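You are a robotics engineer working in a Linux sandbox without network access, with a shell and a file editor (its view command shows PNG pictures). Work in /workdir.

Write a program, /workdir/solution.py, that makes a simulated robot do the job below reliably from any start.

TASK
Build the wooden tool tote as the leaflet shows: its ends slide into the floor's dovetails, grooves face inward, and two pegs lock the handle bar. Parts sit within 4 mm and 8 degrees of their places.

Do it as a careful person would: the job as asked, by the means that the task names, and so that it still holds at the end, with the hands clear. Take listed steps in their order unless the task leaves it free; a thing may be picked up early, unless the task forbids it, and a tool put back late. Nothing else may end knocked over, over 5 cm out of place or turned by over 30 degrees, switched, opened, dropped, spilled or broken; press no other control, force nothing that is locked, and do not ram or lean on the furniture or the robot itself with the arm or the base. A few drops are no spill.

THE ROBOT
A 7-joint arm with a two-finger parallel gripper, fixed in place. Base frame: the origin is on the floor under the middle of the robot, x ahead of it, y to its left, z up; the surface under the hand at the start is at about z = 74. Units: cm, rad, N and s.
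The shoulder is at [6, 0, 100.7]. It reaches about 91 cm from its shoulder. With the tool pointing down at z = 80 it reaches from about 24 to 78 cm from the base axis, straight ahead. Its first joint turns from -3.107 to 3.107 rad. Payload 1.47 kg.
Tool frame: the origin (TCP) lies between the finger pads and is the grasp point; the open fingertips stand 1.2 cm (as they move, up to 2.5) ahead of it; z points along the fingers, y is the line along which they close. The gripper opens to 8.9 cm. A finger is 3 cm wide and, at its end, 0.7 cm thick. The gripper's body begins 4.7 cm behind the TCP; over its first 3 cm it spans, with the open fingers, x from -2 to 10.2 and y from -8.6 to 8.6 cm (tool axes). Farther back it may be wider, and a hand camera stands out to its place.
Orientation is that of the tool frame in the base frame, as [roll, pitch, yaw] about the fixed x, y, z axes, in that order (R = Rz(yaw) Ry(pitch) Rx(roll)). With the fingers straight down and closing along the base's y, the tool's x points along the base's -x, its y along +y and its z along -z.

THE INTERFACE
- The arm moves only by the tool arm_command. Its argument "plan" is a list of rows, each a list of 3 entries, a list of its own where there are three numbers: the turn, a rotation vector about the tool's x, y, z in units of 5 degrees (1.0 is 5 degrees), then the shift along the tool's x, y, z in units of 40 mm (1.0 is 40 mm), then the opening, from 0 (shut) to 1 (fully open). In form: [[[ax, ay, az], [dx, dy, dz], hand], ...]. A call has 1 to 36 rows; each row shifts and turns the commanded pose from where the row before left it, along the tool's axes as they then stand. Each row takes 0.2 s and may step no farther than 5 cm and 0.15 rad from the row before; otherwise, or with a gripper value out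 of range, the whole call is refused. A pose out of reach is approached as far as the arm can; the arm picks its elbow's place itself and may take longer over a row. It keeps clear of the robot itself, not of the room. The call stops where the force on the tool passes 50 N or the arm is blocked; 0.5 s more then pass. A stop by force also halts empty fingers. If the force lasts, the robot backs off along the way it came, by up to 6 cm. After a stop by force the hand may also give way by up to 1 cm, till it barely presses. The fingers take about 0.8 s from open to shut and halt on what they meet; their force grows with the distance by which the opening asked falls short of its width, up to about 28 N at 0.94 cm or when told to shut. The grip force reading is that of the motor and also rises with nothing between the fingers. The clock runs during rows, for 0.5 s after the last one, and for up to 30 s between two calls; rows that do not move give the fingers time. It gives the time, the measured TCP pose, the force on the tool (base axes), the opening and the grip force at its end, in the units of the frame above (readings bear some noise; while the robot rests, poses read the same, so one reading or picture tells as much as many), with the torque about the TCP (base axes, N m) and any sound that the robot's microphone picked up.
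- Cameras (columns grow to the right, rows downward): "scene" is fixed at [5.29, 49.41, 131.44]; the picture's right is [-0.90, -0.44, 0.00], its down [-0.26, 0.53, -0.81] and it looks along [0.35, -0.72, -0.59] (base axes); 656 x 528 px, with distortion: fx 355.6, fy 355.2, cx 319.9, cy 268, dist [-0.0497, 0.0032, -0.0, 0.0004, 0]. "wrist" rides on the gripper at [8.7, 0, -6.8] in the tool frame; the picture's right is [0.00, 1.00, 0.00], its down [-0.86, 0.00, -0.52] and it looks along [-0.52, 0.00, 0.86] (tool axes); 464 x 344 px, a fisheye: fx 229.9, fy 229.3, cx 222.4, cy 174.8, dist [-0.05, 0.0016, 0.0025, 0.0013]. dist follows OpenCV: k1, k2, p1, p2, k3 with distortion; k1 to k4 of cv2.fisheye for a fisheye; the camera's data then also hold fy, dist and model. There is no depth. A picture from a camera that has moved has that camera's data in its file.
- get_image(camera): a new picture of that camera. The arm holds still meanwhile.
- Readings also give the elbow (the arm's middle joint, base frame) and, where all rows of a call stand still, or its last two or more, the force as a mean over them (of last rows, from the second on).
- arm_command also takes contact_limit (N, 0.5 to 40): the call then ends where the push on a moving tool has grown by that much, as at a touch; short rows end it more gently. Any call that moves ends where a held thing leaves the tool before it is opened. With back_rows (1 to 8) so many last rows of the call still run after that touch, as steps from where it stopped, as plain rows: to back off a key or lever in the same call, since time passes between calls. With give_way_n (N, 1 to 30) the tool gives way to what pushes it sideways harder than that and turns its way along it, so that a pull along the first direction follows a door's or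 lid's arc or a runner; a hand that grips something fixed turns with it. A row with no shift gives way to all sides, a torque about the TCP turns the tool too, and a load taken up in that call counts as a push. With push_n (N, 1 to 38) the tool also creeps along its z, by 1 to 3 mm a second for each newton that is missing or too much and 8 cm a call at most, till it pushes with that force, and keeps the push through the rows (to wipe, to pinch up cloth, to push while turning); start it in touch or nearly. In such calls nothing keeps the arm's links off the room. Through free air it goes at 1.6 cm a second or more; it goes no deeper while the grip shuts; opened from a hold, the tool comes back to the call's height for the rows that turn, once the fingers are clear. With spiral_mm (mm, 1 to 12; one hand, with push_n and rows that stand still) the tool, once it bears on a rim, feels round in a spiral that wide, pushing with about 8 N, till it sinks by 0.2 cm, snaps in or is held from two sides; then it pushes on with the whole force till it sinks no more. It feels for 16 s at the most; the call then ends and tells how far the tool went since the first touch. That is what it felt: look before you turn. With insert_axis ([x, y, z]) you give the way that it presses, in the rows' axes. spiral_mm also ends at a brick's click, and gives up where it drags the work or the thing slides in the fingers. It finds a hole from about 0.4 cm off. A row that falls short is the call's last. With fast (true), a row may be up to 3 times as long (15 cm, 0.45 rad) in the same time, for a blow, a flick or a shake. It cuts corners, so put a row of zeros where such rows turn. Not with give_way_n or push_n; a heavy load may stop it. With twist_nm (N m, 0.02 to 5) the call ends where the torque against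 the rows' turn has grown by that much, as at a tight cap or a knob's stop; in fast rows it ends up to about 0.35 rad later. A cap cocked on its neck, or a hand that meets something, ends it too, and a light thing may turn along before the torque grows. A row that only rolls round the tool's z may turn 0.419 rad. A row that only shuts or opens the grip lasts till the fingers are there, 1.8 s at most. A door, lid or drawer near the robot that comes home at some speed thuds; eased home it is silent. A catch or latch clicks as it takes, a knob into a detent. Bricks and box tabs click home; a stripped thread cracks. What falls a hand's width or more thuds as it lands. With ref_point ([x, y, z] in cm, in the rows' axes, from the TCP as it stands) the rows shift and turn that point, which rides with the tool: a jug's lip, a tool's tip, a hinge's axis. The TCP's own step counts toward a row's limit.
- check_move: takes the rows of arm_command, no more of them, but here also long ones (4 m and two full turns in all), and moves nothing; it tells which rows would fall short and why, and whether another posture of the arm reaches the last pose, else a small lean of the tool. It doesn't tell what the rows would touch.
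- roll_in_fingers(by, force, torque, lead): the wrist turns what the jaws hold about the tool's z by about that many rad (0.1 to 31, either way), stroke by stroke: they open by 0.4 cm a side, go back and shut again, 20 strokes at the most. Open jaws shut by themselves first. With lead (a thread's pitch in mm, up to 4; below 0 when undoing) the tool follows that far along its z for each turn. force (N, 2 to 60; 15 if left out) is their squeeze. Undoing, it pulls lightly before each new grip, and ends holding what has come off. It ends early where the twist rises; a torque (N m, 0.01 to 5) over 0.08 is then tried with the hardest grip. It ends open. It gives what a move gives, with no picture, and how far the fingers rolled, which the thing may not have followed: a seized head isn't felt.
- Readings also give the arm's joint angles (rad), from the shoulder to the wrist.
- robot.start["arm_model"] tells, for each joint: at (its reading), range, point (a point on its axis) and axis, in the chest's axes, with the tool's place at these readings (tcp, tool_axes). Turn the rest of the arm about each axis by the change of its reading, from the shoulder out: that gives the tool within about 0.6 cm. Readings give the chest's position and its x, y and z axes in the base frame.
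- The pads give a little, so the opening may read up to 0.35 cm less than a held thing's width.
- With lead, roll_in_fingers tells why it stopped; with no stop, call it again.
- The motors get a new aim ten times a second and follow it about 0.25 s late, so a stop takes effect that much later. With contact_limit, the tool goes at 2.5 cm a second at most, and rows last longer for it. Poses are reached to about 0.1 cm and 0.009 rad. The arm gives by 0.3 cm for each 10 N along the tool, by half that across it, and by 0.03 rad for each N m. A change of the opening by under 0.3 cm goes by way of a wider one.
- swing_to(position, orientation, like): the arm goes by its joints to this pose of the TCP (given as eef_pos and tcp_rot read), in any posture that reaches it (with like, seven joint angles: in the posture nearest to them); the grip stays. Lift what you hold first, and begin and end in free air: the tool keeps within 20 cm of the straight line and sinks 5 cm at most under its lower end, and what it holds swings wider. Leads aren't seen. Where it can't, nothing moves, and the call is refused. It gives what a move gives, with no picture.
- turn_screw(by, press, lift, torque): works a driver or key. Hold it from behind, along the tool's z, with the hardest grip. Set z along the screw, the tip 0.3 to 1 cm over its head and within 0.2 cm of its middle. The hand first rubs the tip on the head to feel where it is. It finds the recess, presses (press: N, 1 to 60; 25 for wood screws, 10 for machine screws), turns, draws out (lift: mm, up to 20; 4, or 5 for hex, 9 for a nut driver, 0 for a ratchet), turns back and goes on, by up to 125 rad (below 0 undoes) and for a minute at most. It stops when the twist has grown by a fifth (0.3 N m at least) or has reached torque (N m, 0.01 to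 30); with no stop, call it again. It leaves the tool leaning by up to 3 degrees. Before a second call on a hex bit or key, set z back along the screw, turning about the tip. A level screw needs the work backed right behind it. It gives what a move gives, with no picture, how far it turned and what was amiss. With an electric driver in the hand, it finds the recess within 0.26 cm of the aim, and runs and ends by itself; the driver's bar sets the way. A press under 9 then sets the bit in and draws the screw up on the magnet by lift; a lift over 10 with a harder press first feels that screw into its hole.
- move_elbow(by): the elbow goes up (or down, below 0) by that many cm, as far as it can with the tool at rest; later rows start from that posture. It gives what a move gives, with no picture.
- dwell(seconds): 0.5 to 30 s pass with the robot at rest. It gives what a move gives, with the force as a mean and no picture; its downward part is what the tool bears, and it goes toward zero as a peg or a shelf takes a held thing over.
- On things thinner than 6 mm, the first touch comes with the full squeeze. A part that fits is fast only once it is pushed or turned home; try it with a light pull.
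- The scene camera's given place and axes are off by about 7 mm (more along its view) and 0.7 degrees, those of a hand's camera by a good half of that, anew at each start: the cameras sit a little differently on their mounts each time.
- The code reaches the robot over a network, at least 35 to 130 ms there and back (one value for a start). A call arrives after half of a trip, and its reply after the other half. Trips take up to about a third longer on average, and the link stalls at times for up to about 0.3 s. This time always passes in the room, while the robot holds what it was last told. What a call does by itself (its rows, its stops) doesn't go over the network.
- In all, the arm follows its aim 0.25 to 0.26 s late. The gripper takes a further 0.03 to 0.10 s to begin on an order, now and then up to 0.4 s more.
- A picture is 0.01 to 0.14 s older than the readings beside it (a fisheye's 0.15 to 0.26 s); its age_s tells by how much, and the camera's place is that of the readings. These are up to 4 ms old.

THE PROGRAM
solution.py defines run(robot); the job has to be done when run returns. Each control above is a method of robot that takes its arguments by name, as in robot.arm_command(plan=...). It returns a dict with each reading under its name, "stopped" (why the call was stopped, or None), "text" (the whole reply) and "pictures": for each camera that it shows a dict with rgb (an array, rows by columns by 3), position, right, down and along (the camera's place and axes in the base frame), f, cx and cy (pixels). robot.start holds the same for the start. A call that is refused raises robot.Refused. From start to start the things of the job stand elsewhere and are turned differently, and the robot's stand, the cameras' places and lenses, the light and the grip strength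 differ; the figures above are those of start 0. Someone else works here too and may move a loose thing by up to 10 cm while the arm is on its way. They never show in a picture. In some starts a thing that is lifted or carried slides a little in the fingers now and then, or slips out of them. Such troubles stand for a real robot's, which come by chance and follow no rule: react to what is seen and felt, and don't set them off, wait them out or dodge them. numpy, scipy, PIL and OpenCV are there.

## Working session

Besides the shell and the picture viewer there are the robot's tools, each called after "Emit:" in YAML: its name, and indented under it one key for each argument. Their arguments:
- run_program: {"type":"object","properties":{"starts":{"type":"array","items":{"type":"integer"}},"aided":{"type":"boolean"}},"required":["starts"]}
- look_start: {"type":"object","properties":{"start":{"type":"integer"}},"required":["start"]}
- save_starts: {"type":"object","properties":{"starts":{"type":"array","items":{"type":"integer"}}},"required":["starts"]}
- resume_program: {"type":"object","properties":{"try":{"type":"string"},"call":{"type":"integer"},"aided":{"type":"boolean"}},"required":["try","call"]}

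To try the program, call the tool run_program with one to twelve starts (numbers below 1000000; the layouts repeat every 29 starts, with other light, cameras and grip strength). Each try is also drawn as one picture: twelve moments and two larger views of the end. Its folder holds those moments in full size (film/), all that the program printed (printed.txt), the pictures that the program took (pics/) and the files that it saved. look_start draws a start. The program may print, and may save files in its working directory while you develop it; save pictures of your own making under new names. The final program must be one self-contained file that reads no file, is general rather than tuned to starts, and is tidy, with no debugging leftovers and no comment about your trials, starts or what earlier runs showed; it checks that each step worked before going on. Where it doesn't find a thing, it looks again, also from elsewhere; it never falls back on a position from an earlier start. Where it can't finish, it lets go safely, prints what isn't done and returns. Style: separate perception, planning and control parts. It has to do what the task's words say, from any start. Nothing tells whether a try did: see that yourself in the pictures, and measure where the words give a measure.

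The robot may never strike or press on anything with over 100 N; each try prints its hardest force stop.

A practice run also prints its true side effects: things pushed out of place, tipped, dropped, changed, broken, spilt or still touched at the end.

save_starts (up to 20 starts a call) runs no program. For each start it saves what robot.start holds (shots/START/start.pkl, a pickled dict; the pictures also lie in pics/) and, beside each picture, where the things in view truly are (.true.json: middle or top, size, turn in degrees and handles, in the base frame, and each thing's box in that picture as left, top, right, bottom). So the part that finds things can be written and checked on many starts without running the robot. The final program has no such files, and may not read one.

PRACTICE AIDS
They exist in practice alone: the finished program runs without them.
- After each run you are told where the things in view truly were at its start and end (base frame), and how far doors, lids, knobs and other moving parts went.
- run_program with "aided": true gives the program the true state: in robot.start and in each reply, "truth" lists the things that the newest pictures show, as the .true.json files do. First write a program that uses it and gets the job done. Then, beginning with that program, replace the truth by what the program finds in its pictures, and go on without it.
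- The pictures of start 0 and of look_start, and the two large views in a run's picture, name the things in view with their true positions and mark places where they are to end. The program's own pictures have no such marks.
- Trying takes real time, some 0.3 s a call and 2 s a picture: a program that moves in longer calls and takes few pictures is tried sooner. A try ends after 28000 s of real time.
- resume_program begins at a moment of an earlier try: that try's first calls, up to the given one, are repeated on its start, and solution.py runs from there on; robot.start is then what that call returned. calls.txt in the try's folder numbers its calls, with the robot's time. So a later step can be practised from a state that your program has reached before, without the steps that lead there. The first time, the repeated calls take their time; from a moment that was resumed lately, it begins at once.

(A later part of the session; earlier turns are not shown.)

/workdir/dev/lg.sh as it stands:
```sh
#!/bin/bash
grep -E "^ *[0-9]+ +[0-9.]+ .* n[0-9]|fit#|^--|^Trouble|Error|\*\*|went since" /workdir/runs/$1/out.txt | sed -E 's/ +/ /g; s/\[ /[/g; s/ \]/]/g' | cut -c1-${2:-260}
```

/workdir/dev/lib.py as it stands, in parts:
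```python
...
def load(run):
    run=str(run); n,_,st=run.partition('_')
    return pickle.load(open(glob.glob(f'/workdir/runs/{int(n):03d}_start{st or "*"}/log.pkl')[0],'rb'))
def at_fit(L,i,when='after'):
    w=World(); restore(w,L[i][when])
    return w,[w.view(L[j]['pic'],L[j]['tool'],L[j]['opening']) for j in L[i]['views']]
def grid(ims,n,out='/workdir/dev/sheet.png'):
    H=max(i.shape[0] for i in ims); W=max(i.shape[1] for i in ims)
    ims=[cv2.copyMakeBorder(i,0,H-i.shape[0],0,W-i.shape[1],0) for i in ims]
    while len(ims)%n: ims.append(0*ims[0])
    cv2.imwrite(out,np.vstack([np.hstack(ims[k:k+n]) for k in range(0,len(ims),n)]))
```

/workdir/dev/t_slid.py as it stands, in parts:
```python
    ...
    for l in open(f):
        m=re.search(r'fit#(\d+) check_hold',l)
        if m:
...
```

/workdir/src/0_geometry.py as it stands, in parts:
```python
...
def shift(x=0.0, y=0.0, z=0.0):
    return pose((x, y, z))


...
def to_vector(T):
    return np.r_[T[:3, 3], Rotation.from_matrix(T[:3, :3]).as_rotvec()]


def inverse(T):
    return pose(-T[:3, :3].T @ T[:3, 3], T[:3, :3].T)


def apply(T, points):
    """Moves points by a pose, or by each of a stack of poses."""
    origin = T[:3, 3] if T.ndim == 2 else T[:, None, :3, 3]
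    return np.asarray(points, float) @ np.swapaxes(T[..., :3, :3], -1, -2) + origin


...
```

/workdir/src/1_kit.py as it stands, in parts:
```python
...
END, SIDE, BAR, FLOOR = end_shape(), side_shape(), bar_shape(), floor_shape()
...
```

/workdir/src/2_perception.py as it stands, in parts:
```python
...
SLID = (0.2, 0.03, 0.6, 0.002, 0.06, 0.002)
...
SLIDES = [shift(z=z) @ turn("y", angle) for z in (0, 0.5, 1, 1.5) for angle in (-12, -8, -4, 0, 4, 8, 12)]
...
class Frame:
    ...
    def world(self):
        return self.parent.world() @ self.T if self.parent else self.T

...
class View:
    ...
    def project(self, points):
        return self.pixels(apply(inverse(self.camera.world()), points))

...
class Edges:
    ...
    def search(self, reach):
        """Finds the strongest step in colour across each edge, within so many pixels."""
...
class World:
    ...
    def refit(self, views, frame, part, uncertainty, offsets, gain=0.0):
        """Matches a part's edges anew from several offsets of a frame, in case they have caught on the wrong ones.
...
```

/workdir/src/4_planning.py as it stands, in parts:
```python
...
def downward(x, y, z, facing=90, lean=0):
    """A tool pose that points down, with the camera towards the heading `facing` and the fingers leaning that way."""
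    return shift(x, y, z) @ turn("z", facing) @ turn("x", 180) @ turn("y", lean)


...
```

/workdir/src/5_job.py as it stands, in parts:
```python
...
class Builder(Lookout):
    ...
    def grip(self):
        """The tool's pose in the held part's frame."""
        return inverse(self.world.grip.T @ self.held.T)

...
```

View /workdir/dev/sheet.png

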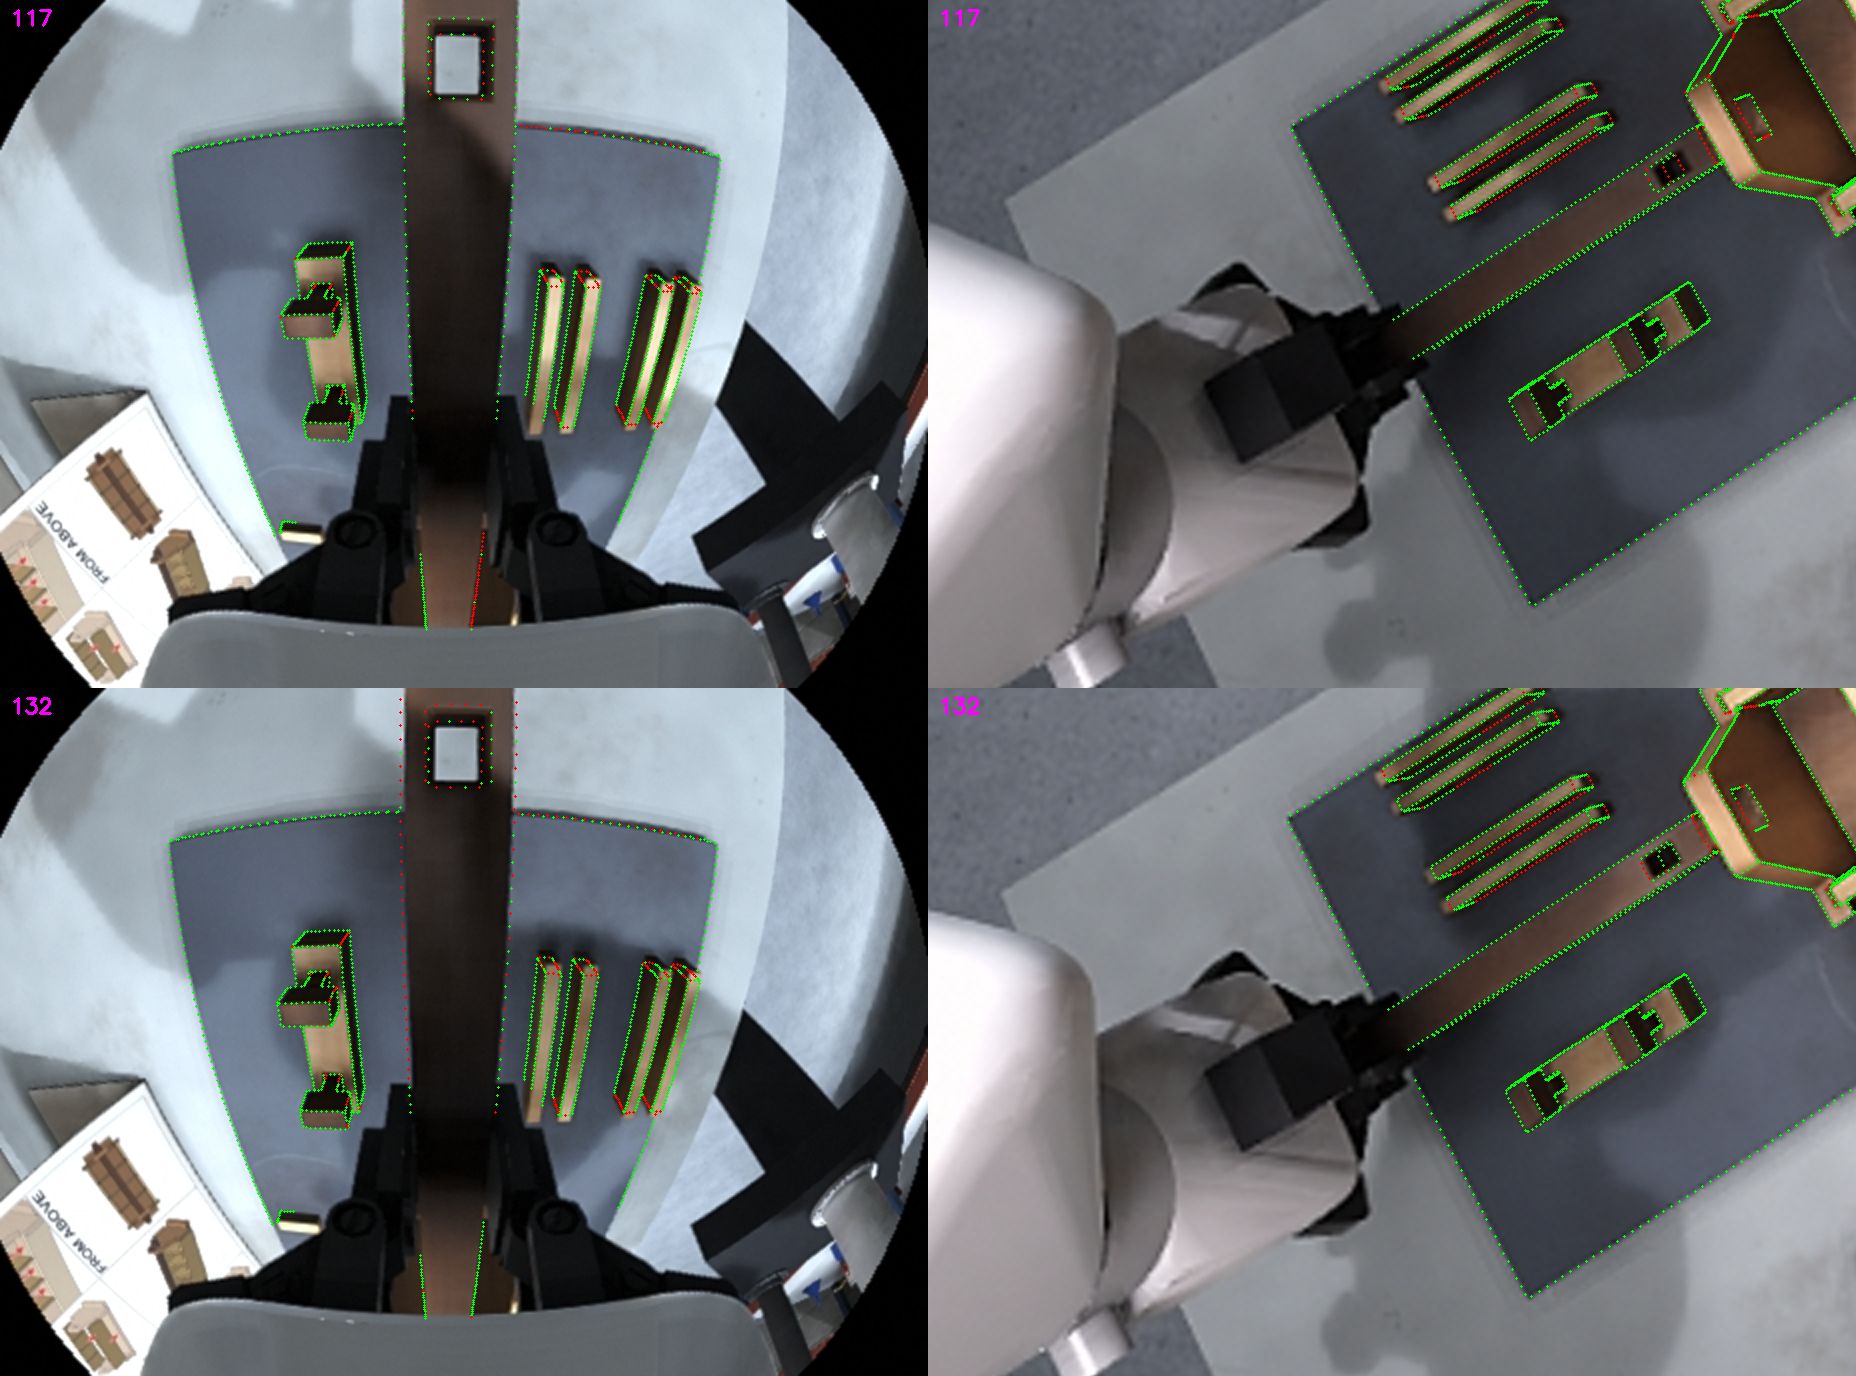

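```bash
cd /workdir/dev; cat > t_slid3.py <<'E'
from lib import *
import re,sys
R=[]
for f in sorted(glob.glob(sys.argv[1]+'/out.txt')):
    run=f.split('/')[3]; L=pickle.load(open(f.replace('out.txt','log.pkl'),'rb'))
    for l in open(f):
        m=re.search(r'fit#(\d+) check_hold',l)
        if m:
            w,V=at_fit(L,int(m[1])); p=[p for p in w.parts.values() if p.parent is w.grip][0]; T=w.grip.T; P=p.world()
            s0=w.refit(V,w.grip,p,SLID,[])
            s=w.refit(V,w.grip,p,SLID,SLIDES,-1); d=to_vector(inverse(T)@w.grip.T)
            move=np.abs(apply(p.world(),p.shape.corners)-apply(P,p.shape.corners)).max()
            R.append((run,int(m[1]),p.name,*s0,*s,d,move))
    pickle.dump(R,open(sys.argv[2],'wb'))
E
(python3 t_slid3.py '/workdir/runs/01[78]_*' s3a.pkl &  python3 t_slid3.py '/workdir/runs/0[12][90]_*' s3b.pkl; wait) 2>&1 | tail -3
python3 - <<'E'
import pickle,numpy as np
R=pickle.load(open('s3a.pkl','rb'))+pickle.load(open('s3b.pkl','rb'))
print(len(R), sum(r[-1]>0 for r in R))
for r in R:
    if r[-1]>0.12: print('%s %3d %-14s %.2f/%4.0f > %.2f/%4.0f  frac %.2f x%5.2f z%5.2f r%4.0f move %.2f'%(*r[:7],(r[5]-r[3])/(1-r[3]),r[7][0],r[7][2],r[7][4]*1000,r[8]))
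E
```

```text
233 233
017_start8  25 first end      0.94/ 145 > 0.94/ 145  frac 0.00 x 0.00 z 0.00 r   0 move 94.93
017_start8  36 second end     0.92/ 121 > 0.96/ 138  frac 0.52 x-0.00 z 0.10 r  -3 move 94.84
017_start8  47 first side     0.94/ 133 > 0.94/ 133  frac 0.00 x 0.00 z 0.00 r   0 move 91.12
017_start8  51 first side     0.92/ 115 > 0.95/ 128  frac 0.36 x 0.04 z-0.03 r   3 move 88.32
017_start8  60 second side    0.93/ 123 > 0.93/ 123  frac 0.00 x 0.00 z 0.00 r   0 move 91.30
017_start8  64 second side    0.92/ 113 > 0.94/ 122  frac 0.24 x 0.00 z-0.00 r  -1 move 88.59
017_start8  73 first divider  0.93/  77 > 0.93/  77  frac 0.00 x 0.00 z 0.00 r   0 move 90.19
017_start8  82 second divider 0.86/  55 > 0.91/  66  frac 0.30 x-0.02 z-0.11 r  14 move 89.15
017_start8  91 third divider  0.65/  -0 > 0.91/  66  frac 0.74 x 0.02 z 0.15 r -52 move 90.27
017_start8 115 handle bar     0.97/ 125 > 0.97/ 125  frac 0.00 x 0.00 z 0.00 r   0 move 88.06
017_start8 119 handle bar     0.94/ 115 > 0.95/ 122  frac 0.21 x-0.14 z-0.00 r   3 move 88.04
017_start8 123 handle bar     0.95/ 109 > 0.95/ 109  frac 0.00 x 0.00 z 0.00 r   0 move 88.01
017_start8 132 handle bar     0.84/  81 > 0.84/  81  frac 0.00 x 0.00 z 0.00 r   0 move 88.55
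017_start8 136 handle bar     0.81/  55 > 0.81/  55  frac 0.00 x 0.00 z 0.00 r   0 move 88.66
017_start8 140 handle bar     0.85/  76 > 0.85/  76  frac 0.00 x 0.00 z 0.00 r   0 move 88.70
017_start8 149 first peg      0.79/  16 > 0.87/  25  frac 0.38 x 0.08 z 0.11 r -17 move 94.17
017_start8 158 second peg     0.76/  15 > 0.86/  27  frac 0.43 x-0.03 z 0.06 r -17 move 94.20
017_start9  25 first end      0.93/ 116 > 0.96/ 125  frac 0.34 x 0.01 z 0.14 r  -3 move 94.74
017_start9  36 second end     0.94/ 100 > 0.97/ 108  frac 0.46 x 0.03 z 0.13 r -10 move 94.68
017_start9  47 first side     0.98/ 127 > 0.98/ 127  frac 0.00 x 0.00 z 0.00 r   0 move 91.14
017_start9  51 first side     0.98/ 124 > 0.98/ 124  frac 0.00 x 0.00 z 0.00 r   0 move 88.29
017_start9  60 second side    0.91/ 114 > 0.94/ 125  frac 0.31 x 0.03 z-0.04 r  -4 move 91.22
017_start9  64 second side    0.94/ 123 > 0.95/ 130  frac 0.19 x 0.03 z-0.04 r  -2 move 88.43
017_start9  73 first divider  0.87/  59 > 0.87/  59  frac 0.00 x 0.00 z 0.00 r   0 move 90.24
017_start9  82 second divider 0.85/  38 > 0.90/  45  frac 0.29 x-0.10 z 0.27 r  37 move 89.75
018_start12  26 handle bar     0.82/  67 > 0.83/  73  frac 0.08 x-0.02 z 0.08 r  14 move 78.61
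018_start12  34 first end      0.94/ 116 > 0.94/ 116  frac 0.00 x 0.00 z 0.00 r   0 move 94.95
018_start12  45 second end     0.96/ 100 > 0.97/ 109  frac 0.41 x-0.06 z 0.16 r   3 move 94.60
018_start12  56 first side     0.96/ 121 > 0.96/ 121  frac 0.00 x 0.00 z 0.00 r   0 move 91.18
018_start12  60 first side     0.97/ 123 > 0.97/ 123  frac 0.00 x 0.00 z 0.00 r   0 move 88.27
018_start12  69 second side    0.93/ 124 > 0.94/ 130  frac 0.10 x-0.01 z 0.01 r  -4 move 91.12
018_start12  73 second side    0.90/ 112 > 0.93/ 124  frac 0.29 x 0.02 z 0.07 r -13 move 88.38
018_start12  82 first divider  0.87/  55 > 0.93/  72  frac 0.45 x 0.33 z-0.08 r -69 move 90.72
018_start12  91 second divider 0.78/  21 > 0.90/  39  frac 0.54 x 0.33 z 0.49 r-151 move 90.55
018_start12 100 third divider  0.81/  36 > 0.86/  46  frac 0.29 x-0.26 z 1.41 r 166 move 88.43
018_start12 109 second end     0.90/  79 > 0.94/  87  frac 0.37 x 0.10 z 0.12 r -32 move 93.33
018_start12 118 handle bar     0.93/ 130 > 0.97/ 142  frac 0.51 x-0.02 z-0.07 r  -1 move 88.07
018_start12 122 handle bar     0.95/ 138 > 0.95/ 138  frac 0.00 x 0.00 z 0.00 r   0 move 87.98
018_start12 126 handle bar     0.94/ 128 > 0.97/ 136  frac 0.45 x-0.02 z-0.03 r  -0 move 88.15
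018_start12 135 handle bar     0.87/ 110 > 0.87/ 110  frac 0.00 x 0.00 z 0.00 r   0 move 88.67
018_start12 139 handle bar     0.91/ 108 > 0.91/ 108  frac 0.00 x 0.00 z 0.00 r   0 move 88.66
018_start12 143 handle bar     0.85/  89 > 0.85/  89  frac 0.00 x 0.00 z 0.00 r   0 move 88.58
018_start12 152 first peg      0.76/  12 > 0.87/  22  frac 0.47 x 0.07 z-0.01 r -28 move 94.18
018_start12 161 second peg     0.74/  11 > 0.93/  26  frac 0.73 x-0.03 z 0.03 r -14 move 94.15
018_start16  26 first end      0.94/ 140 > 0.94/ 140  frac 0.00 x 0.00 z 0.00 r   0 move 94.84
018_start16  37 second end     0.94/ 135 > 0.94/ 135  frac 0.00 x 0.00 z 0.00 r   0 move 94.84
018_start16  48 first side     0.85/  88 > 0.85/  88  frac 0.00 x 0.00 z 0.00 r   0 move 91.12
018_start16  52 first side     0.88/  96 > 0.90/ 103  frac 0.13 x-0.00 z-0.00 r  -2 move 88.40
018_start16  61 second side    0.60/ -24 > 0.93/ 112  frac 0.82 x-0.10 z 0.45 r  49 move 91.04
018_start16  65 second side    0.92/ 107 > 0.92/ 107  frac 0.00 x 0.00 z 0.00 r   0 move 88.35
018_start16  74 first divider  0.81/  38 > 0.87/  52  frac 0.32 x 0.04 z 0.65 r -32 move 89.86
018_start16  83 second divider 0.94/  73 > 0.94/  73  frac 0.00 x 0.00 z 0.00 r   0 move 88.85
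018_start16  92 third divider  0.80/  43 > 0.88/  65  frac 0.38 x 0.04 z 0.07 r -32 move 90.34
018_start2  25 first end      0.92/ 114 > 0.96/ 127  frac 0.47 x 0.03 z 0.18 r -14 move 94.75
018_start2  36 second end     0.92/ 102 > 0.96/ 117  frac 0.54 x-0.02 z 0.12 r  -2 move 94.81
018_start2  47 first side     0.95/ 122 > 0.95/ 122  frac 0.00 x 0.00 z 0.00 r   0 move 91.20
018_start2  51 first side     0.93/ 111 > 0.93/ 111  frac 0.00 x 0.00 z 0.00 r   0 move 88.63
018_start2  60 second side    0.93/ 124 > 0.95/ 132  frac 0.25 x 0.01 z-0.00 r  -4 move 91.45
018_start2  64 second side    0.91/ 111 > 0.91/ 111  frac 0.00 x 0.00 z 0.00 r   0 move 88.48
018_start2  73 first divider  0.91/  70 > 0.94/  78  frac 0.33 x 0.10 z-0.15 r -24 move 90.56
018_start2  82 second divider 0.92/  66 > 0.92/  66  frac 0.00 x 0.00 z 0.00 r   0 move 89.03
018_start2  91 third divider  0.85/  56 > 0.85/  56  frac 0.00 x 0.00 z 0.00 r   0 move 90.61
018_start2 100 second end     0.89/  89 > 0.94/  97  frac 0.45 x-0.00 z 0.22 r  -9 move 93.38
018_start2 109 handle bar     0.90/ 116 > 0.93/ 130  frac 0.28 x 0.02 z 0.02 r  -1 move 88.11
018_start2 113 handle bar     0.87/ 105 > 0.89/ 111  frac 0.09 x 0.01 z 0.07 r   3 move 88.10
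018_start2 117 handle bar     0.88/ 108 > 0.91/ 122  frac 0.25 x-0.00 z 0.04 r   5 move 88.21
018_start2 126 handle bar     0.88/ 110 > 0.88/ 110  frac 0.00 x 0.00 z 0.00 r   0 move 88.95
018_start2 130 handle bar     0.90/  91 > 0.90/  91  frac 0.00 x 0.00 z 0.00 r   0 move 88.97
018_start2 134 handle bar     0.85/  88 > 0.85/  88  frac 0.00 x 0.00 z 0.00 r   0 move 88.92
018_start2 143 first peg      0.80/  18 > 0.87/  25  frac 0.35 x 0.08 z-0.03 r  -7 move 94.36
018_start2 152 second peg     0.56/  -6 > 0.93/  28  frac 0.84 x-0.11 z 0.05 r  -7 move 94.19
018_start4  25 first end      0.91/ 112 > 0.97/ 135  frac 0.64 x-0.09 z 0.10 r   7 move 94.91
018_start4  36 second end     0.94/ 103 > 0.97/ 112  frac 0.48 x-0.02 z 0.12 r   1 move 94.82
018_start4  47 first side     0.85/ 103 > 0.92/ 139  frac 0.47 x-0.01 z 0.03 r   2 move 91.21
018_start4  51 first side     0.86/ 105 > 0.86/ 105  frac 0.00 x 0.00 z 0.00 r   0 move 88.51
018_start4  60 second side    0.96/ 154 > 0.96/ 154  frac 0.00 x 0.00 z 0.00 r   0 move 91.22
018_start4  64 second side    0.96/ 153 > 0.96/ 153  frac 0.00 x 0.00 z 0.00 r   0 move 88.43
018_start4  73 first divider  0.89/  47 > 0.89/  47  frac 0.00 x 0.00 z 0.00 r   0 move 90.46
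018_start4  82 second divider 0.67/   4 > 0.89/  35  frac 0.67 x-0.00 z 0.05 r -13 move 91.76
018_start4  91 third divider  0.68/   6 > 0.91/  43  frac 0.73 x 0.07 z 0.23 r -59 move 90.32
018_start4 105 handle bar     0.96/ 105 > 0.96/ 105  frac 0.00 x 0.00 z 0.00 r   0 move 88.14
018_start4 109 handle bar     0.97/ 106 > 0.97/ 106  frac 0.00 x 0.00 z 0.00 r   0 move 88.13
018_start4 113 handle bar     0.95/  90 > 0.95/  90  frac 0.00 x 0.00 z 0.00 r   0 move 88.07
018_start4 122 handle bar     0.84/  78 > 0.84/  78  frac 0.00 x 0.00 z 0.00 r   0 move 88.86
018_start4 126 handle bar     0.88/  73 > 0.88/  73  frac 0.00 x 0.00 z 0.00 r   0 move 88.96
018_start4 130 handle bar     0.82/  58 > 0.82/  58  frac 0.00 x 0.00 z 0.00 r   0 move 89.03
018_start4 139 first peg      0.76/  14 > 0.87/  24  frac 0.47 x-0.04 z 0.07 r -12 move 94.30
018_start4 148 second peg     0.71/   7 > 0.87/  18  frac 0.55 x 0.23 z-0.23 r -14 move 83.73
018_start4 156 second peg     0.65/   3 > 0.86/  18  frac 0.62 x 0.24 z-0.21 r  -1 move 83.76
018_start4 164 second peg     0.54/  -5 > 0.91/  22  frac 0.81 x 0.28 z-0.22 r   6 move 83.80
018_start4 172 second peg     0.75/  10 > 0.90/  20  frac 0.61 x 0.16 z-0.15 r  -8 move 83.74
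018_start4 180 second peg     0.62/   1 > 0.82/  14  frac 0.52 x 0.24 z-0.21 r  -3 move 83.78
018_start4 188 second peg     0.71/   7 > 0.87/  18  frac 0.55 x 0.24 z-0.22 r  -5 move 83.78
018_start4 196 second peg     0.86/  17 > 0.86/  17  frac 0.00 x 0.00 z 0.00 r   0 move 83.47
018_start4 204 second peg     0.71/   7 > 0.87/  17  frac 0.53 x 0.25 z-0.25 r  -5 move 83.77
019_start16  26 first end      0.92/ 129 > 0.95/ 145  frac 0.41 x 0.06 z 0.12 r -14 move 94.80
019_start16  37 second end     0.93/ 130 > 0.95/ 136  frac 0.22 x 0.01 z 0.11 r  -5 move 94.91
019_start16  48 first side     0.48/ -85 > 0.89/ 111  frac 0.79 x-0.01 z 0.67 r  24 move 90.62
019_start16  52 first side     0.92/ 117 > 0.92/ 117  frac 0.00 x 0.00 z 0.00 r   0 move 87.83
019_start16  61 second side    0.94/ 120 > 0.94/ 120  frac 0.00 x 0.00 z 0.00 r   0 move 91.17
019_start16  65 second side    0.90/  98 > 0.92/ 104  frac 0.17 x-0.01 z 0.01 r  -4 move 88.39
019_start16  74 first divider  0.82/  41 > 0.82/  41  frac 0.00 x 0.00 z 0.00 r   0 move 90.48
019_start16  83 second divider 0.71/  15 > 0.92/  66  frac 0.74 x 0.03 z 0.20 r  -7 move 88.79
019_start16  92 third divider  0.84/  54 > 0.91/  87  frac 0.43 x 0.11 z-0.01 r -30 move 90.45
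019_start16 101 handle bar     0.90/ 103 > 0.92/ 114  frac 0.25 x 0.11 z 0.01 r  -0 move 88.13
019_start16 105 handle bar     0.87/  93 > 0.90/ 109  frac 0.27 x 0.11 z 0.01 r  -2 move 88.06
019_start16 109 handle bar     0.86/  89 > 0.89/ 108  frac 0.27 x-0.11 z-0.02 r  -1 move 88.22
019_start16 118 handle bar     0.78/  54 > 0.81/  70  frac 0.16 x 0.00 z 0.02 r  -2 move 88.65
019_start16 122 handle bar     0.86/  71 > 0.89/  85  frac 0.18 x 0.03 z-0.04 r   2 move 88.72
019_start16 126 handle bar     0.81/  60 > 0.81/  60  frac 0.00 x 0.00 z 0.00 r   0 move 88.69
019_start16 135 first peg      0.79/  18 > 0.79/  18  frac 0.00 x 0.00 z 0.00 r   0 move 94.25
019_start16 144 second peg     0.86/  27 > 0.86/  27  frac 0.00 x 0.00 z 0.00 r   0 move 94.19
019_start19  26 first end      0.89/  99 > 0.94/ 121  frac 0.45 x 0.01 z 0.02 r  -5 move 94.81
019_start19  37 second end     0.87/  78 > 0.95/ 106  frac 0.61 x 0.02 z 0.09 r -10 move 94.82
019_start19  48 first side     0.87/  88 > 0.87/  88  frac 0.00 x 0.00 z 0.00 r   0 move 91.07
019_start19  52 first side     0.95/ 117 > 0.95/ 117  frac 0.00 x 0.00 z 0.00 r   0 move 88.36
019_start19  61 second side    0.91/ 113 > 0.91/ 113  frac 0.00 x 0.00 z 0.00 r   0 move 91.24
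019_start19  65 second side    0.95/ 123 > 0.96/ 132  frac 0.32 x-0.00 z 0.01 r  -5 move 88.42
019_start19  74 first divider  0.94/  78 > 0.94/  78  frac 0.00 x 0.00 z 0.00 r   0 move 90.32
019_start19  83 second divider 0.90/  58 > 0.90/  58  frac 0.00 x 0.00 z 0.00 r   0 move 88.80
019_start19  92 third divider  0.94/  79 > 0.94/  79  frac 0.00 x 0.00 z 0.00 r   0 move 90.33
019_start19 101 handle bar     0.88/ 101 > 0.88/ 101  frac 0.00 x 0.00 z 0.00 r   0 move 88.24
019_start19 105 handle bar     0.88/ 100 > 0.88/ 100  frac 0.00 x 0.00 z 0.00 r   0 move 88.10
019_start19 109 handle bar     0.93/ 116 > 0.93/ 116  frac 0.00 x 0.00 z 0.00 r   0 move 88.07
019_start19 118 handle bar     0.83/  85 > 0.86/  96  frac 0.16 x-0.01 z 0.06 r  -9 move 88.52
019_start19 122 handle bar     0.84/  88 > 0.89/ 113  frac 0.31 x-0.01 z 0.06 r  -4 move 88.66
019_start19 126 handle bar     0.83/  82 > 0.86/  99  frac 0.21 x-0.00 z 0.05 r  -7 move 88.68
019_start19 136 handle bar     0.82/  80 > 0.86/  97  frac 0.20 x-0.03 z 0.09 r  -6 move 88.50
019_start19 140 handle bar     0.92/ 104 > 0.92/ 104  frac 0.00 x 0.00 z 0.00 r   0 move 88.53
019_start19 144 handle bar     0.83/  80 > 0.86/  96  frac 0.20 x-0.02 z 0.06 r  -6 move 88.63
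019_start19 153 first peg      0.60/  -3 > 0.80/  17  frac 0.50 x-0.06 z-0.16 r  13 move 94.44
019_start19 162 second peg     0.72/   9 > 0.72/   9  frac 0.00 x 0.00 z 0.00 r   0 move 94.18
019_start20  26 handle bar     0.49/ -70 > 0.54/ -49  frac 0.10 x-0.49 z 0.11 r  36 move 78.71
019_start20  34 first end      0.92/ 104 > 0.96/ 120  frac 0.52 x-0.06 z 0.11 r   7 move 94.82
019_start20  45 second end     0.97/ 100 > 0.97/ 100  frac 0.00 x 0.00 z 0.00 r   0 move 94.93
019_start20  56 first side     0.95/  91 > 0.95/  91  frac 0.00 x 0.00 z 0.00 r   0 move 91.05
019_start20  60 first side     0.98/  99 > 0.98/  99  frac 0.00 x 0.00 z 0.00 r   0 move 88.35
019_start20  69 second side    0.89/  90 > 0.92/  97  frac 0.22 x-0.00 z-0.00 r  -1 move 91.17
019_start20  73 second side    0.87/  79 > 0.87/  79  frac 0.00 x 0.00 z 0.00 r   0 move 88.34
019_start20  83 second side    0.72/  23 > 0.88/  81  frac 0.56 x-0.14 z 0.20 r -15 move 91.13
019_start20  87 second side    0.90/  90 > 0.90/  90  frac 0.00 x 0.00 z 0.00 r   0 move 88.24
019_start20  96 first divider  0.81/  41 > 0.85/  54  frac 0.23 x 0.00 z 1.03 r  96 move 89.20
019_start20 105 second divider 0.83/  43 > 0.88/  57  frac 0.31 x-0.09 z 0.50 r  22 move 88.70
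019_start20 114 third divider  0.87/  50 > 0.92/  62  frac 0.40 x-0.06 z-0.01 r  14 move 90.19
019_start20 123 first end      0.89/  95 > 0.95/ 109  frac 0.51 x-0.03 z 0.08 r   4 move 93.36
019_start20 132 second end     0.88/  72 > 0.95/  89  frac 0.56 x 0.01 z 0.10 r  -4 move 93.37
019_start20 141 handle bar     0.75/  41 > 0.79/  60  frac 0.16 x-0.12 z 0.17 r  10 move 87.88
019_start20 145 handle bar     0.76/  45 > 0.76/  45  frac 0.00 x 0.00 z 0.00 r   0 move 88.18
019_start20 149 handle bar     0.75/  37 > 0.76/  44  frac 0.06 x-0.12 z 0.00 r  -5 move 88.18
019_start20 163 handle bar     0.82/  67 > 0.82/  67  frac 0.00 x 0.00 z 0.00 r   0 move 88.68
019_start20 167 handle bar     0.82/  51 > 0.90/  74  frac 0.47 x 0.02 z-0.00 r  -6 move 88.62
019_start20 171 handle bar     0.78/  42 > 0.81/  54  frac 0.15 x-0.03 z 0.09 r   4 move 88.49
019_start20 180 first peg      0.72/   8 > 0.72/   8  frac 0.00 x 0.00 z 0.00 r   0 move 94.27
019_start20 189 second peg     0.69/   6 > 0.69/   6  frac 0.00 x 0.00 z 0.00 r   0 move 82.58
019_start20 197 second peg     0.75/  11 > 0.75/  11  frac 0.00 x 0.00 z 0.00 r   0 move 94.09
019_start4  25 first end      0.94/ 126 > 0.98/ 141  frac 0.58 x-0.03 z 0.05 r   5 move 94.90
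019_start4  36 second end     0.95/ 103 > 0.95/ 103  frac 0.00 x 0.00 z 0.00 r   0 move 94.92
019_start4  47 first side     0.70/  19 > 0.95/ 155  frac 0.83 x-0.16 z 0.55 r  56 move 91.12
019_start4  51 first side     0.96/ 158 > 0.96/ 158  frac 0.00 x 0.00 z 0.00 r   0 move 88.37
019_start4  60 second side    0.94/ 162 > 0.96/ 178  frac 0.44 x-0.04 z 0.03 r  -4 move 91.30
019_start4  64 second side    0.94/ 162 > 0.96/ 175  frac 0.40 x-0.03 z 0.02 r  -4 move 88.53
019_start4  73 first divider  0.89/  51 > 0.89/  51  frac 0.00 x 0.00 z 0.00 r   0 move 90.34
019_start4  82 second divider 0.82/  26 > 0.87/  33  frac 0.25 x-0.02 z-0.02 r   7 move 91.74
019_start4  91 third divider  0.95/  52 > 0.95/  52  frac 0.00 x 0.00 z 0.00 r   0 move 90.36
019_start4 100 handle bar     0.95/ 101 > 0.95/ 101  frac 0.00 x 0.00 z 0.00 r   0 move 88.17
019_start4 104 handle bar     0.96/ 105 > 0.96/ 105  frac 0.00 x 0.00 z 0.00 r   0 move 88.06
019_start4 108 handle bar     0.94/  85 > 0.94/  85  frac 0.00 x 0.00 z 0.00 r   0 move 88.10
019_start4 117 handle bar     0.82/  71 > 0.83/  79  frac 0.10 x-0.01 z 0.04 r   2 move 88.57
019_start4 121 handle bar     0.89/  77 > 0.89/  77  frac 0.00 x 0.00 z 0.00 r   0 move 88.62
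019_start4 125 handle bar     0.81/  56 > 0.84/  65  frac 0.14 x-0.00 z-0.01 r   2 move 88.63
019_start4 134 first peg      0.89/  28 > 0.89/  28  frac 0.00 x 0.00 z 0.00 r   0 move 94.30
019_start4 143 second peg     0.94/  30 > 0.94/  30  frac 0.00 x 0.00 z 0.00 r   0 move 94.23
020_start10  33 first end      0.92/  98 > 0.95/ 112  frac 0.42 x-0.03 z 0.33 r  -3 move 94.66
020_start10  43 second end     0.96/  92 > 0.96/  92  frac 0.00 x 0.00 z 0.00 r   0 move 94.91
020_start10  53 first side     0.91/  74 > 0.94/  82  frac 0.29 x-0.00 z-0.02 r  -5 move 91.31
020_start10  56 first side     0.96/  86 > 0.96/  86  frac 0.00 x 0.00 z 0.00 r   0 move 88.30
020_start10  59 first side     0.94/  80 > 0.94/  80  frac 0.00 x 0.00 z 0.00 r   0 move 85.36
020_start10  74 second side    0.90/  83 > 0.91/  90  frac 0.11 x 0.02 z-0.05 r  -3 move 91.31
020_start10  77 second side    0.90/  84 > 0.90/  84  frac 0.00 x 0.00 z 0.00 r   0 move 88.19
020_start10  80 second side    0.91/  83 > 0.91/  83  frac 0.00 x 0.00 z 0.00 r   0 move 85.33
020_start10  88 first divider  0.91/  70 > 0.95/  79  frac 0.38 x 0.34 z-0.06 r -89 move 90.73
020_start10  96 second divider 0.83/  34 > 0.89/  44  frac 0.35 x-0.06 z 0.15 r -84 move 90.61
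020_start10 109 third divider  0.71/  12 > 0.93/  56  frac 0.75 x 0.19 z 0.69 r -67 move 89.75
020_start10 117 handle bar     0.81/  67 > 0.90/ 102  frac 0.47 x-0.06 z 0.23 r  32 move 88.17
020_start10 120 handle bar     0.86/  88 > 0.92/ 111  frac 0.44 x-0.14 z 0.24 r  31 move 88.49
020_start10 123 handle bar     0.87/  94 > 0.92/ 111  frac 0.38 x-0.12 z 0.23 r  29 move 88.36
020_start10 132 handle bar     0.51/ -60 > 0.91/ 113  frac 0.82 x-0.08 z 0.41 r  -6 move 88.03
020_start10 135 handle bar     0.88/  98 > 0.91/ 108  frac 0.29 x-0.04 z 0.24 r  26 move 87.95
020_start10 138 handle bar     0.83/  70 > 0.89/  91  frac 0.33 x 0.11 z 0.21 r  23 move 87.90
020_start10 146 handle bar     0.84/  68 > 0.86/  75  frac 0.12 x-0.00 z 0.01 r   4 move 88.64
020_start10 149 handle bar     0.81/  46 > 0.85/  60  frac 0.22 x 0.17 z-0.07 r -12 move 89.17
020_start10 152 handle bar     0.78/  40 > 0.81/  50  frac 0.15 x-0.02 z 0.10 r   8 move 88.63
020_start10 167 first peg      0.82/  19 > 0.82/  19  frac 0.00 x 0.00 z 0.00 r   0 move 82.95
020_start10 174 first peg      0.70/   7 > 0.86/  20  frac 0.52 x-0.17 z 0.04 r  26 move 94.18
020_start10 182 second peg     0.79/  15 > 0.93/  26  frac 0.65 x-0.14 z 0.14 r  -5 move 94.00
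020_start11  25 first end      0.90/ 113 > 0.93/ 126  frac 0.30 x-0.02 z 0.09 r   2 move 94.70
020_start11  35 second end     0.93/  95 > 0.97/ 110  frac 0.61 x-0.01 z 0.08 r   3 move 94.82
020_start11  45 first side     0.94/ 107 > 0.94/ 107  frac 0.00 x 0.00 z 0.00 r   0 move 91.01
020_start11  48 first side     0.94/ 102 > 0.94/ 102  frac 0.00 x 0.00 z 0.00 r   0 move 88.44
020_start11  51 first side     0.95/ 105 > 0.95/ 105  frac 0.00 x 0.00 z 0.00 r   0 move 85.47
020_start11  59 second side    0.75/  37 > 0.91/ 102  frac 0.64 x-0.10 z 0.39 r  29 move 91.20
020_start11  62 second side    0.83/  67 > 0.83/  67  frac 0.00 x 0.00 z 0.00 r   0 move 88.41
020_start11  65 second side    0.82/  61 > 0.96/ 118  frac 0.80 x 0.00 z 0.20 r   7 move 85.33
020_start11  73 first divider  0.87/  63 > 0.87/  63  frac 0.00 x 0.00 z 0.00 r   0 move 90.37
020_start11  81 second divider 0.93/  68 > 0.95/  75  frac 0.28 x-0.05 z 0.48 r  50 move 88.93
020_start11  89 third divider  0.82/  39 > 0.92/  63  frac 0.58 x-0.07 z 0.44 r   4 move 89.63
020_start11  97 handle bar     0.99/ 169 > 0.99/ 169  frac 0.00 x 0.00 z 0.00 r   0 move 88.09
020_start11 100 handle bar     0.98/ 156 > 0.98/ 156  frac 0.00 x 0.00 z 0.00 r   0 move 87.96
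020_start11 103 handle bar     0.96/ 127 > 0.98/ 136  frac 0.44 x-0.00 z 0.05 r  -3 move 87.93
020_start11 111 handle bar     0.83/  68 > 0.83/  68  frac 0.00 x 0.00 z 0.00 r   0 move 88.77
020_start11 114 handle bar     0.80/  44 > 0.86/  66  frac 0.32 x 0.04 z 0.03 r  22 move 88.65
020_start11 117 handle bar     0.84/  67 > 0.84/  67  frac 0.00 x 0.00 z 0.00 r   0 move 88.69
020_start11 125 first peg      0.77/  14 > 0.93/  28  frac 0.71 x 0.05 z-0.00 r -21 move 94.28
020_start11 133 second peg     0.77/  13 > 0.77/  13  frac 0.00 x 0.00 z 0.00 r   0 move 94.21
020_start13  25 first end      0.92/ 101 > 0.95/ 111  frac 0.34 x-0.02 z 0.07 r  -1 move 95.10
020_start13  35 second end     0.92/  89 > 0.94/  97  frac 0.31 x-0.01 z 0.12 r  -3 move 94.75
020_start13  45 first side     0.96/ 116 > 0.96/ 116  frac 0.00 x 0.00 z 0.00 r   0 move 91.23
020_start13  48 first side     0.95/ 108 > 0.95/ 108  frac 0.00 x 0.00 z 0.00 r   0 move 88.47
020_start13  51 first side     0.95/ 104 > 0.95/ 104  frac 0.00 x 0.00 z 0.00 r   0 move 85.52
020_start13  59 second side    0.92/ 109 > 0.92/ 109  frac 0.00 x 0.00 z 0.00 r   0 move 91.17
020_start13  62 second side    0.93/ 111 > 0.93/ 111  frac 0.00 x 0.00 z 0.00 r   0 move 88.56
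020_start13  65 second side    0.96/ 116 > 0.96/ 116  frac 0.00 x 0.00 z 0.00 r   0 move 85.71
020_start13  73 first divider  0.93/  70 > 0.93/  70  frac 0.00 x 0.00 z 0.00 r   0 move 90.39
020_start13  81 second divider 0.86/  49 > 0.86/  49  frac 0.00 x 0.00 z 0.00 r   0 move 89.14
020_start13  89 third divider  0.83/  48 > 0.83/  48  frac 0.00 x 0.00 z 0.00 r   0 move 90.45
020_start13  97 handle bar     0.85/  95 > 0.85/  95  frac 0.00 x 0.00 z 0.00 r   0 move 88.22
020_start13 100 handle bar     0.83/  84 > 0.85/  96  frac 0.13 x 0.00 z 0.00 r  -3 move 88.20
020_start13 103 handle bar     0.90/ 115 > 0.90/ 115  frac 0.00 x 0.00 z 0.00 r   0 move 88.22
020_start13 111 handle bar     0.82/  76 > 0.84/  85  frac 0.11 x-0.01 z 0.02 r  -9 move 88.92
020_start13 114 handle bar     0.87/  83 > 0.87/  83  frac 0.00 x 0.00 z 0.00 r   0 move 88.78
020_start13 117 handle bar     0.89/  95 > 0.89/  95  frac 0.00 x 0.00 z 0.00 r   0 move 88.81
020_start13 125 first peg      0.79/  16 > 0.79/  16  frac 0.00 x 0.00 z 0.00 r   0 move 94.41
020_start13 133 second peg     0.79/  15 > 0.93/  26  frac 0.64 x-0.02 z 0.05 r -18 move 94.16
```

```bash
cd /workdir/dev; cat > t_cmp.py <<'E'
from lib import *
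import sys
L=load(sys.argv[1]); ims=[]
ids=list(map(int,sys.argv[2].split(',')))
for i in ids:
    w,V=at_fit(L,i); v=V[0]
    im=cv2.resize(v.rgb[0:330,180:280,::-1].astype(np.uint8),None,fx=3,fy=3,interpolation=cv2.INTER_CUBIC)
    im=(255*(im/255.)**0.6).astype(np.uint8)
    for y in (60,150): cv2.line(im,(0,y),(300,y),(0,255,255),1)
    cv2.putText(im,str(i),(5,25),0,.7,(255,0,255),2); ims.append(im)
grid(ims,len(ims))
E
python3 t_cmp.py 20_10 117,120,132,135,138
```

```text
(no output)
```

View /workdir/dev/sheet.png

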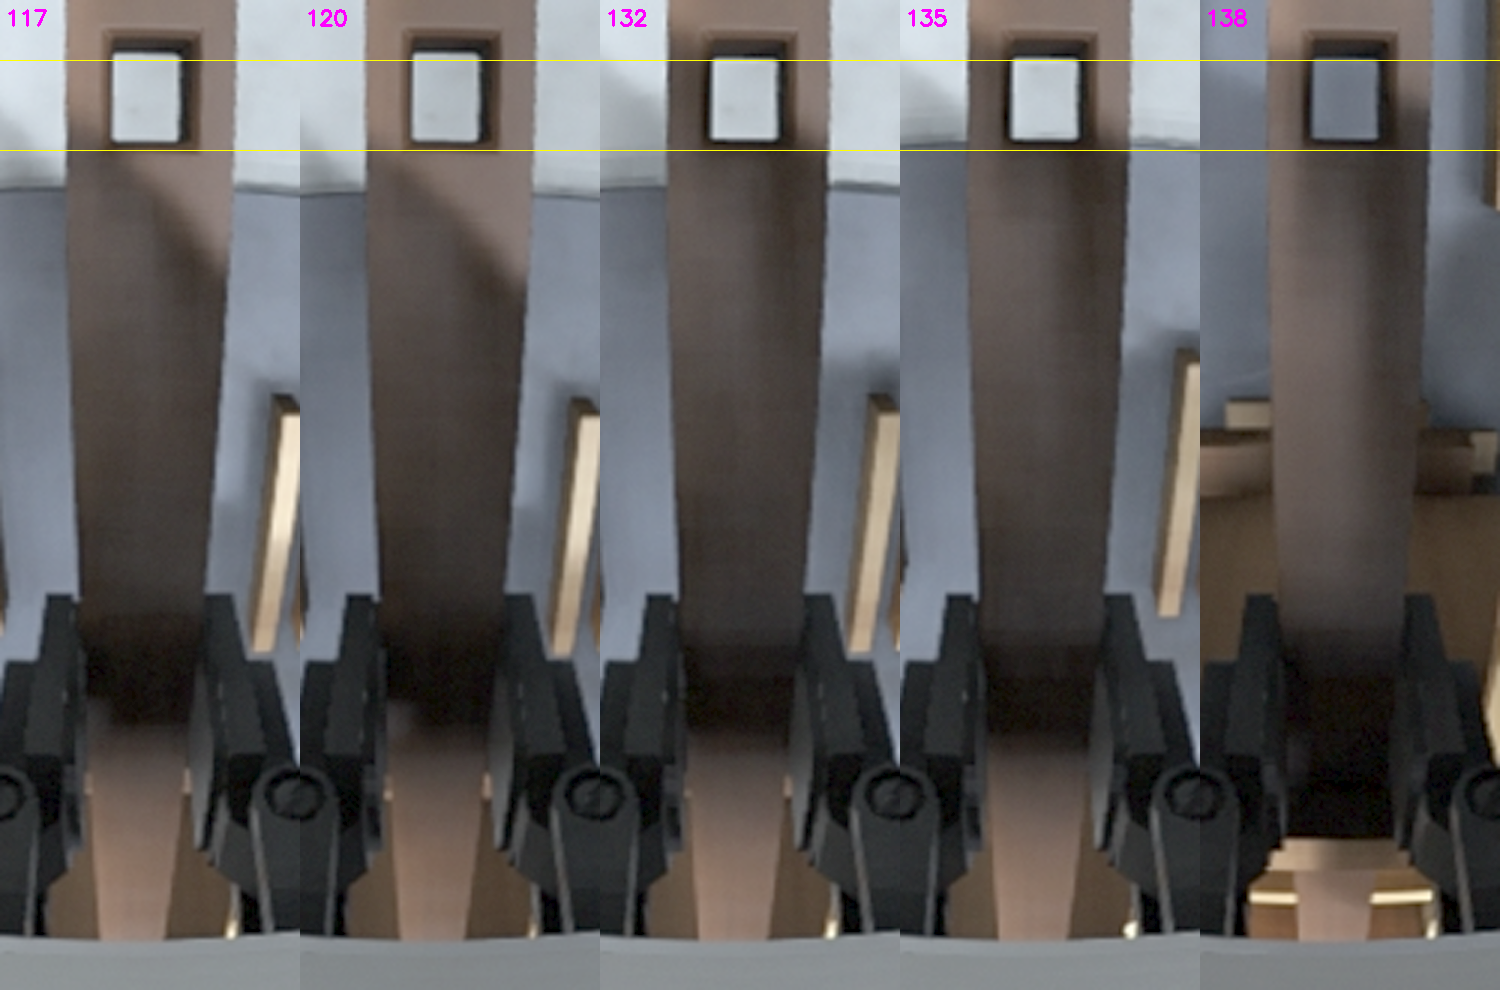

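```bash
cd /workdir/dev; cat > t_film.py <<'E'
from lib import *
L=load('20_10'); w,V=at_fit(L,20); v=V[0]
im=cv2.imread('/workdir/runs/020_start10/film/01_47s.png'); print(im.shape)
tool=w.kit.T@downward(-14.44,-7.26,15.18)
c=v.project(tool[:3,3][None]+(0,0,-6))[0]*im.shape[1]/656; x0,y0=int(c[0]-50),int(c[1]-45)
out=[]
for dz in (None,0,1.6):
    o=cv2.resize(im[y0:y0+90,x0:x0+100],None,fx=6,fy=6,interpolation=cv2.INTER_CUBIC)
    if dz is not None:
        T=w.kit.T@shift(-14.44,-7.26,15.18-11.6-dz)
        for p in v.project(apply(T,END.points))*im.shape[1]/656: cv2.circle(o,tuple(int(k) for k in (p-(x0,y0)+.5)*6),1,(0,255,0),-1)
    out.append(o)
grid(out,3)
E
python3 t_film.py
```

```text
(400, 640, 3)
```

View /workdir/dev/sheet.png

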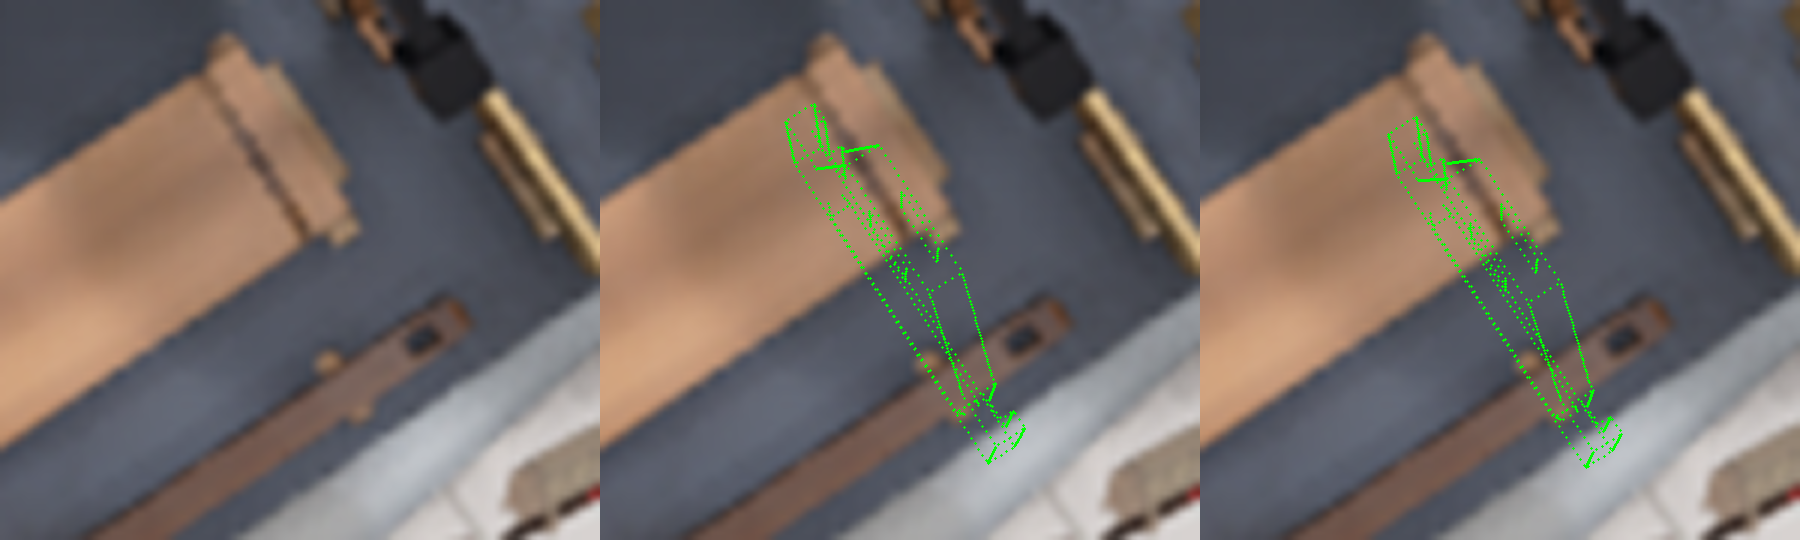

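```bash
cd /workdir/dev; python3 -c "
import cv2,numpy as np
ims=[cv2.imread('/workdir/runs/020_start10/film/'+f)[120:290,330:500] for f in ('00_0s.png','01_47s.png')]
cv2.imwrite('sheet.png',cv2.resize(np.hstack(ims),None,fx=4,fy=4,interpolation=cv2.INTER_CUBIC))"; sed -n '24,27p' ../runs/020_start10/calls.txt | cut -c1-700
```

```text
24 45.6 s arm_command
25 47.2 s arm_command
26 50.8 s arm_command
27 51.8 s arm_command
```

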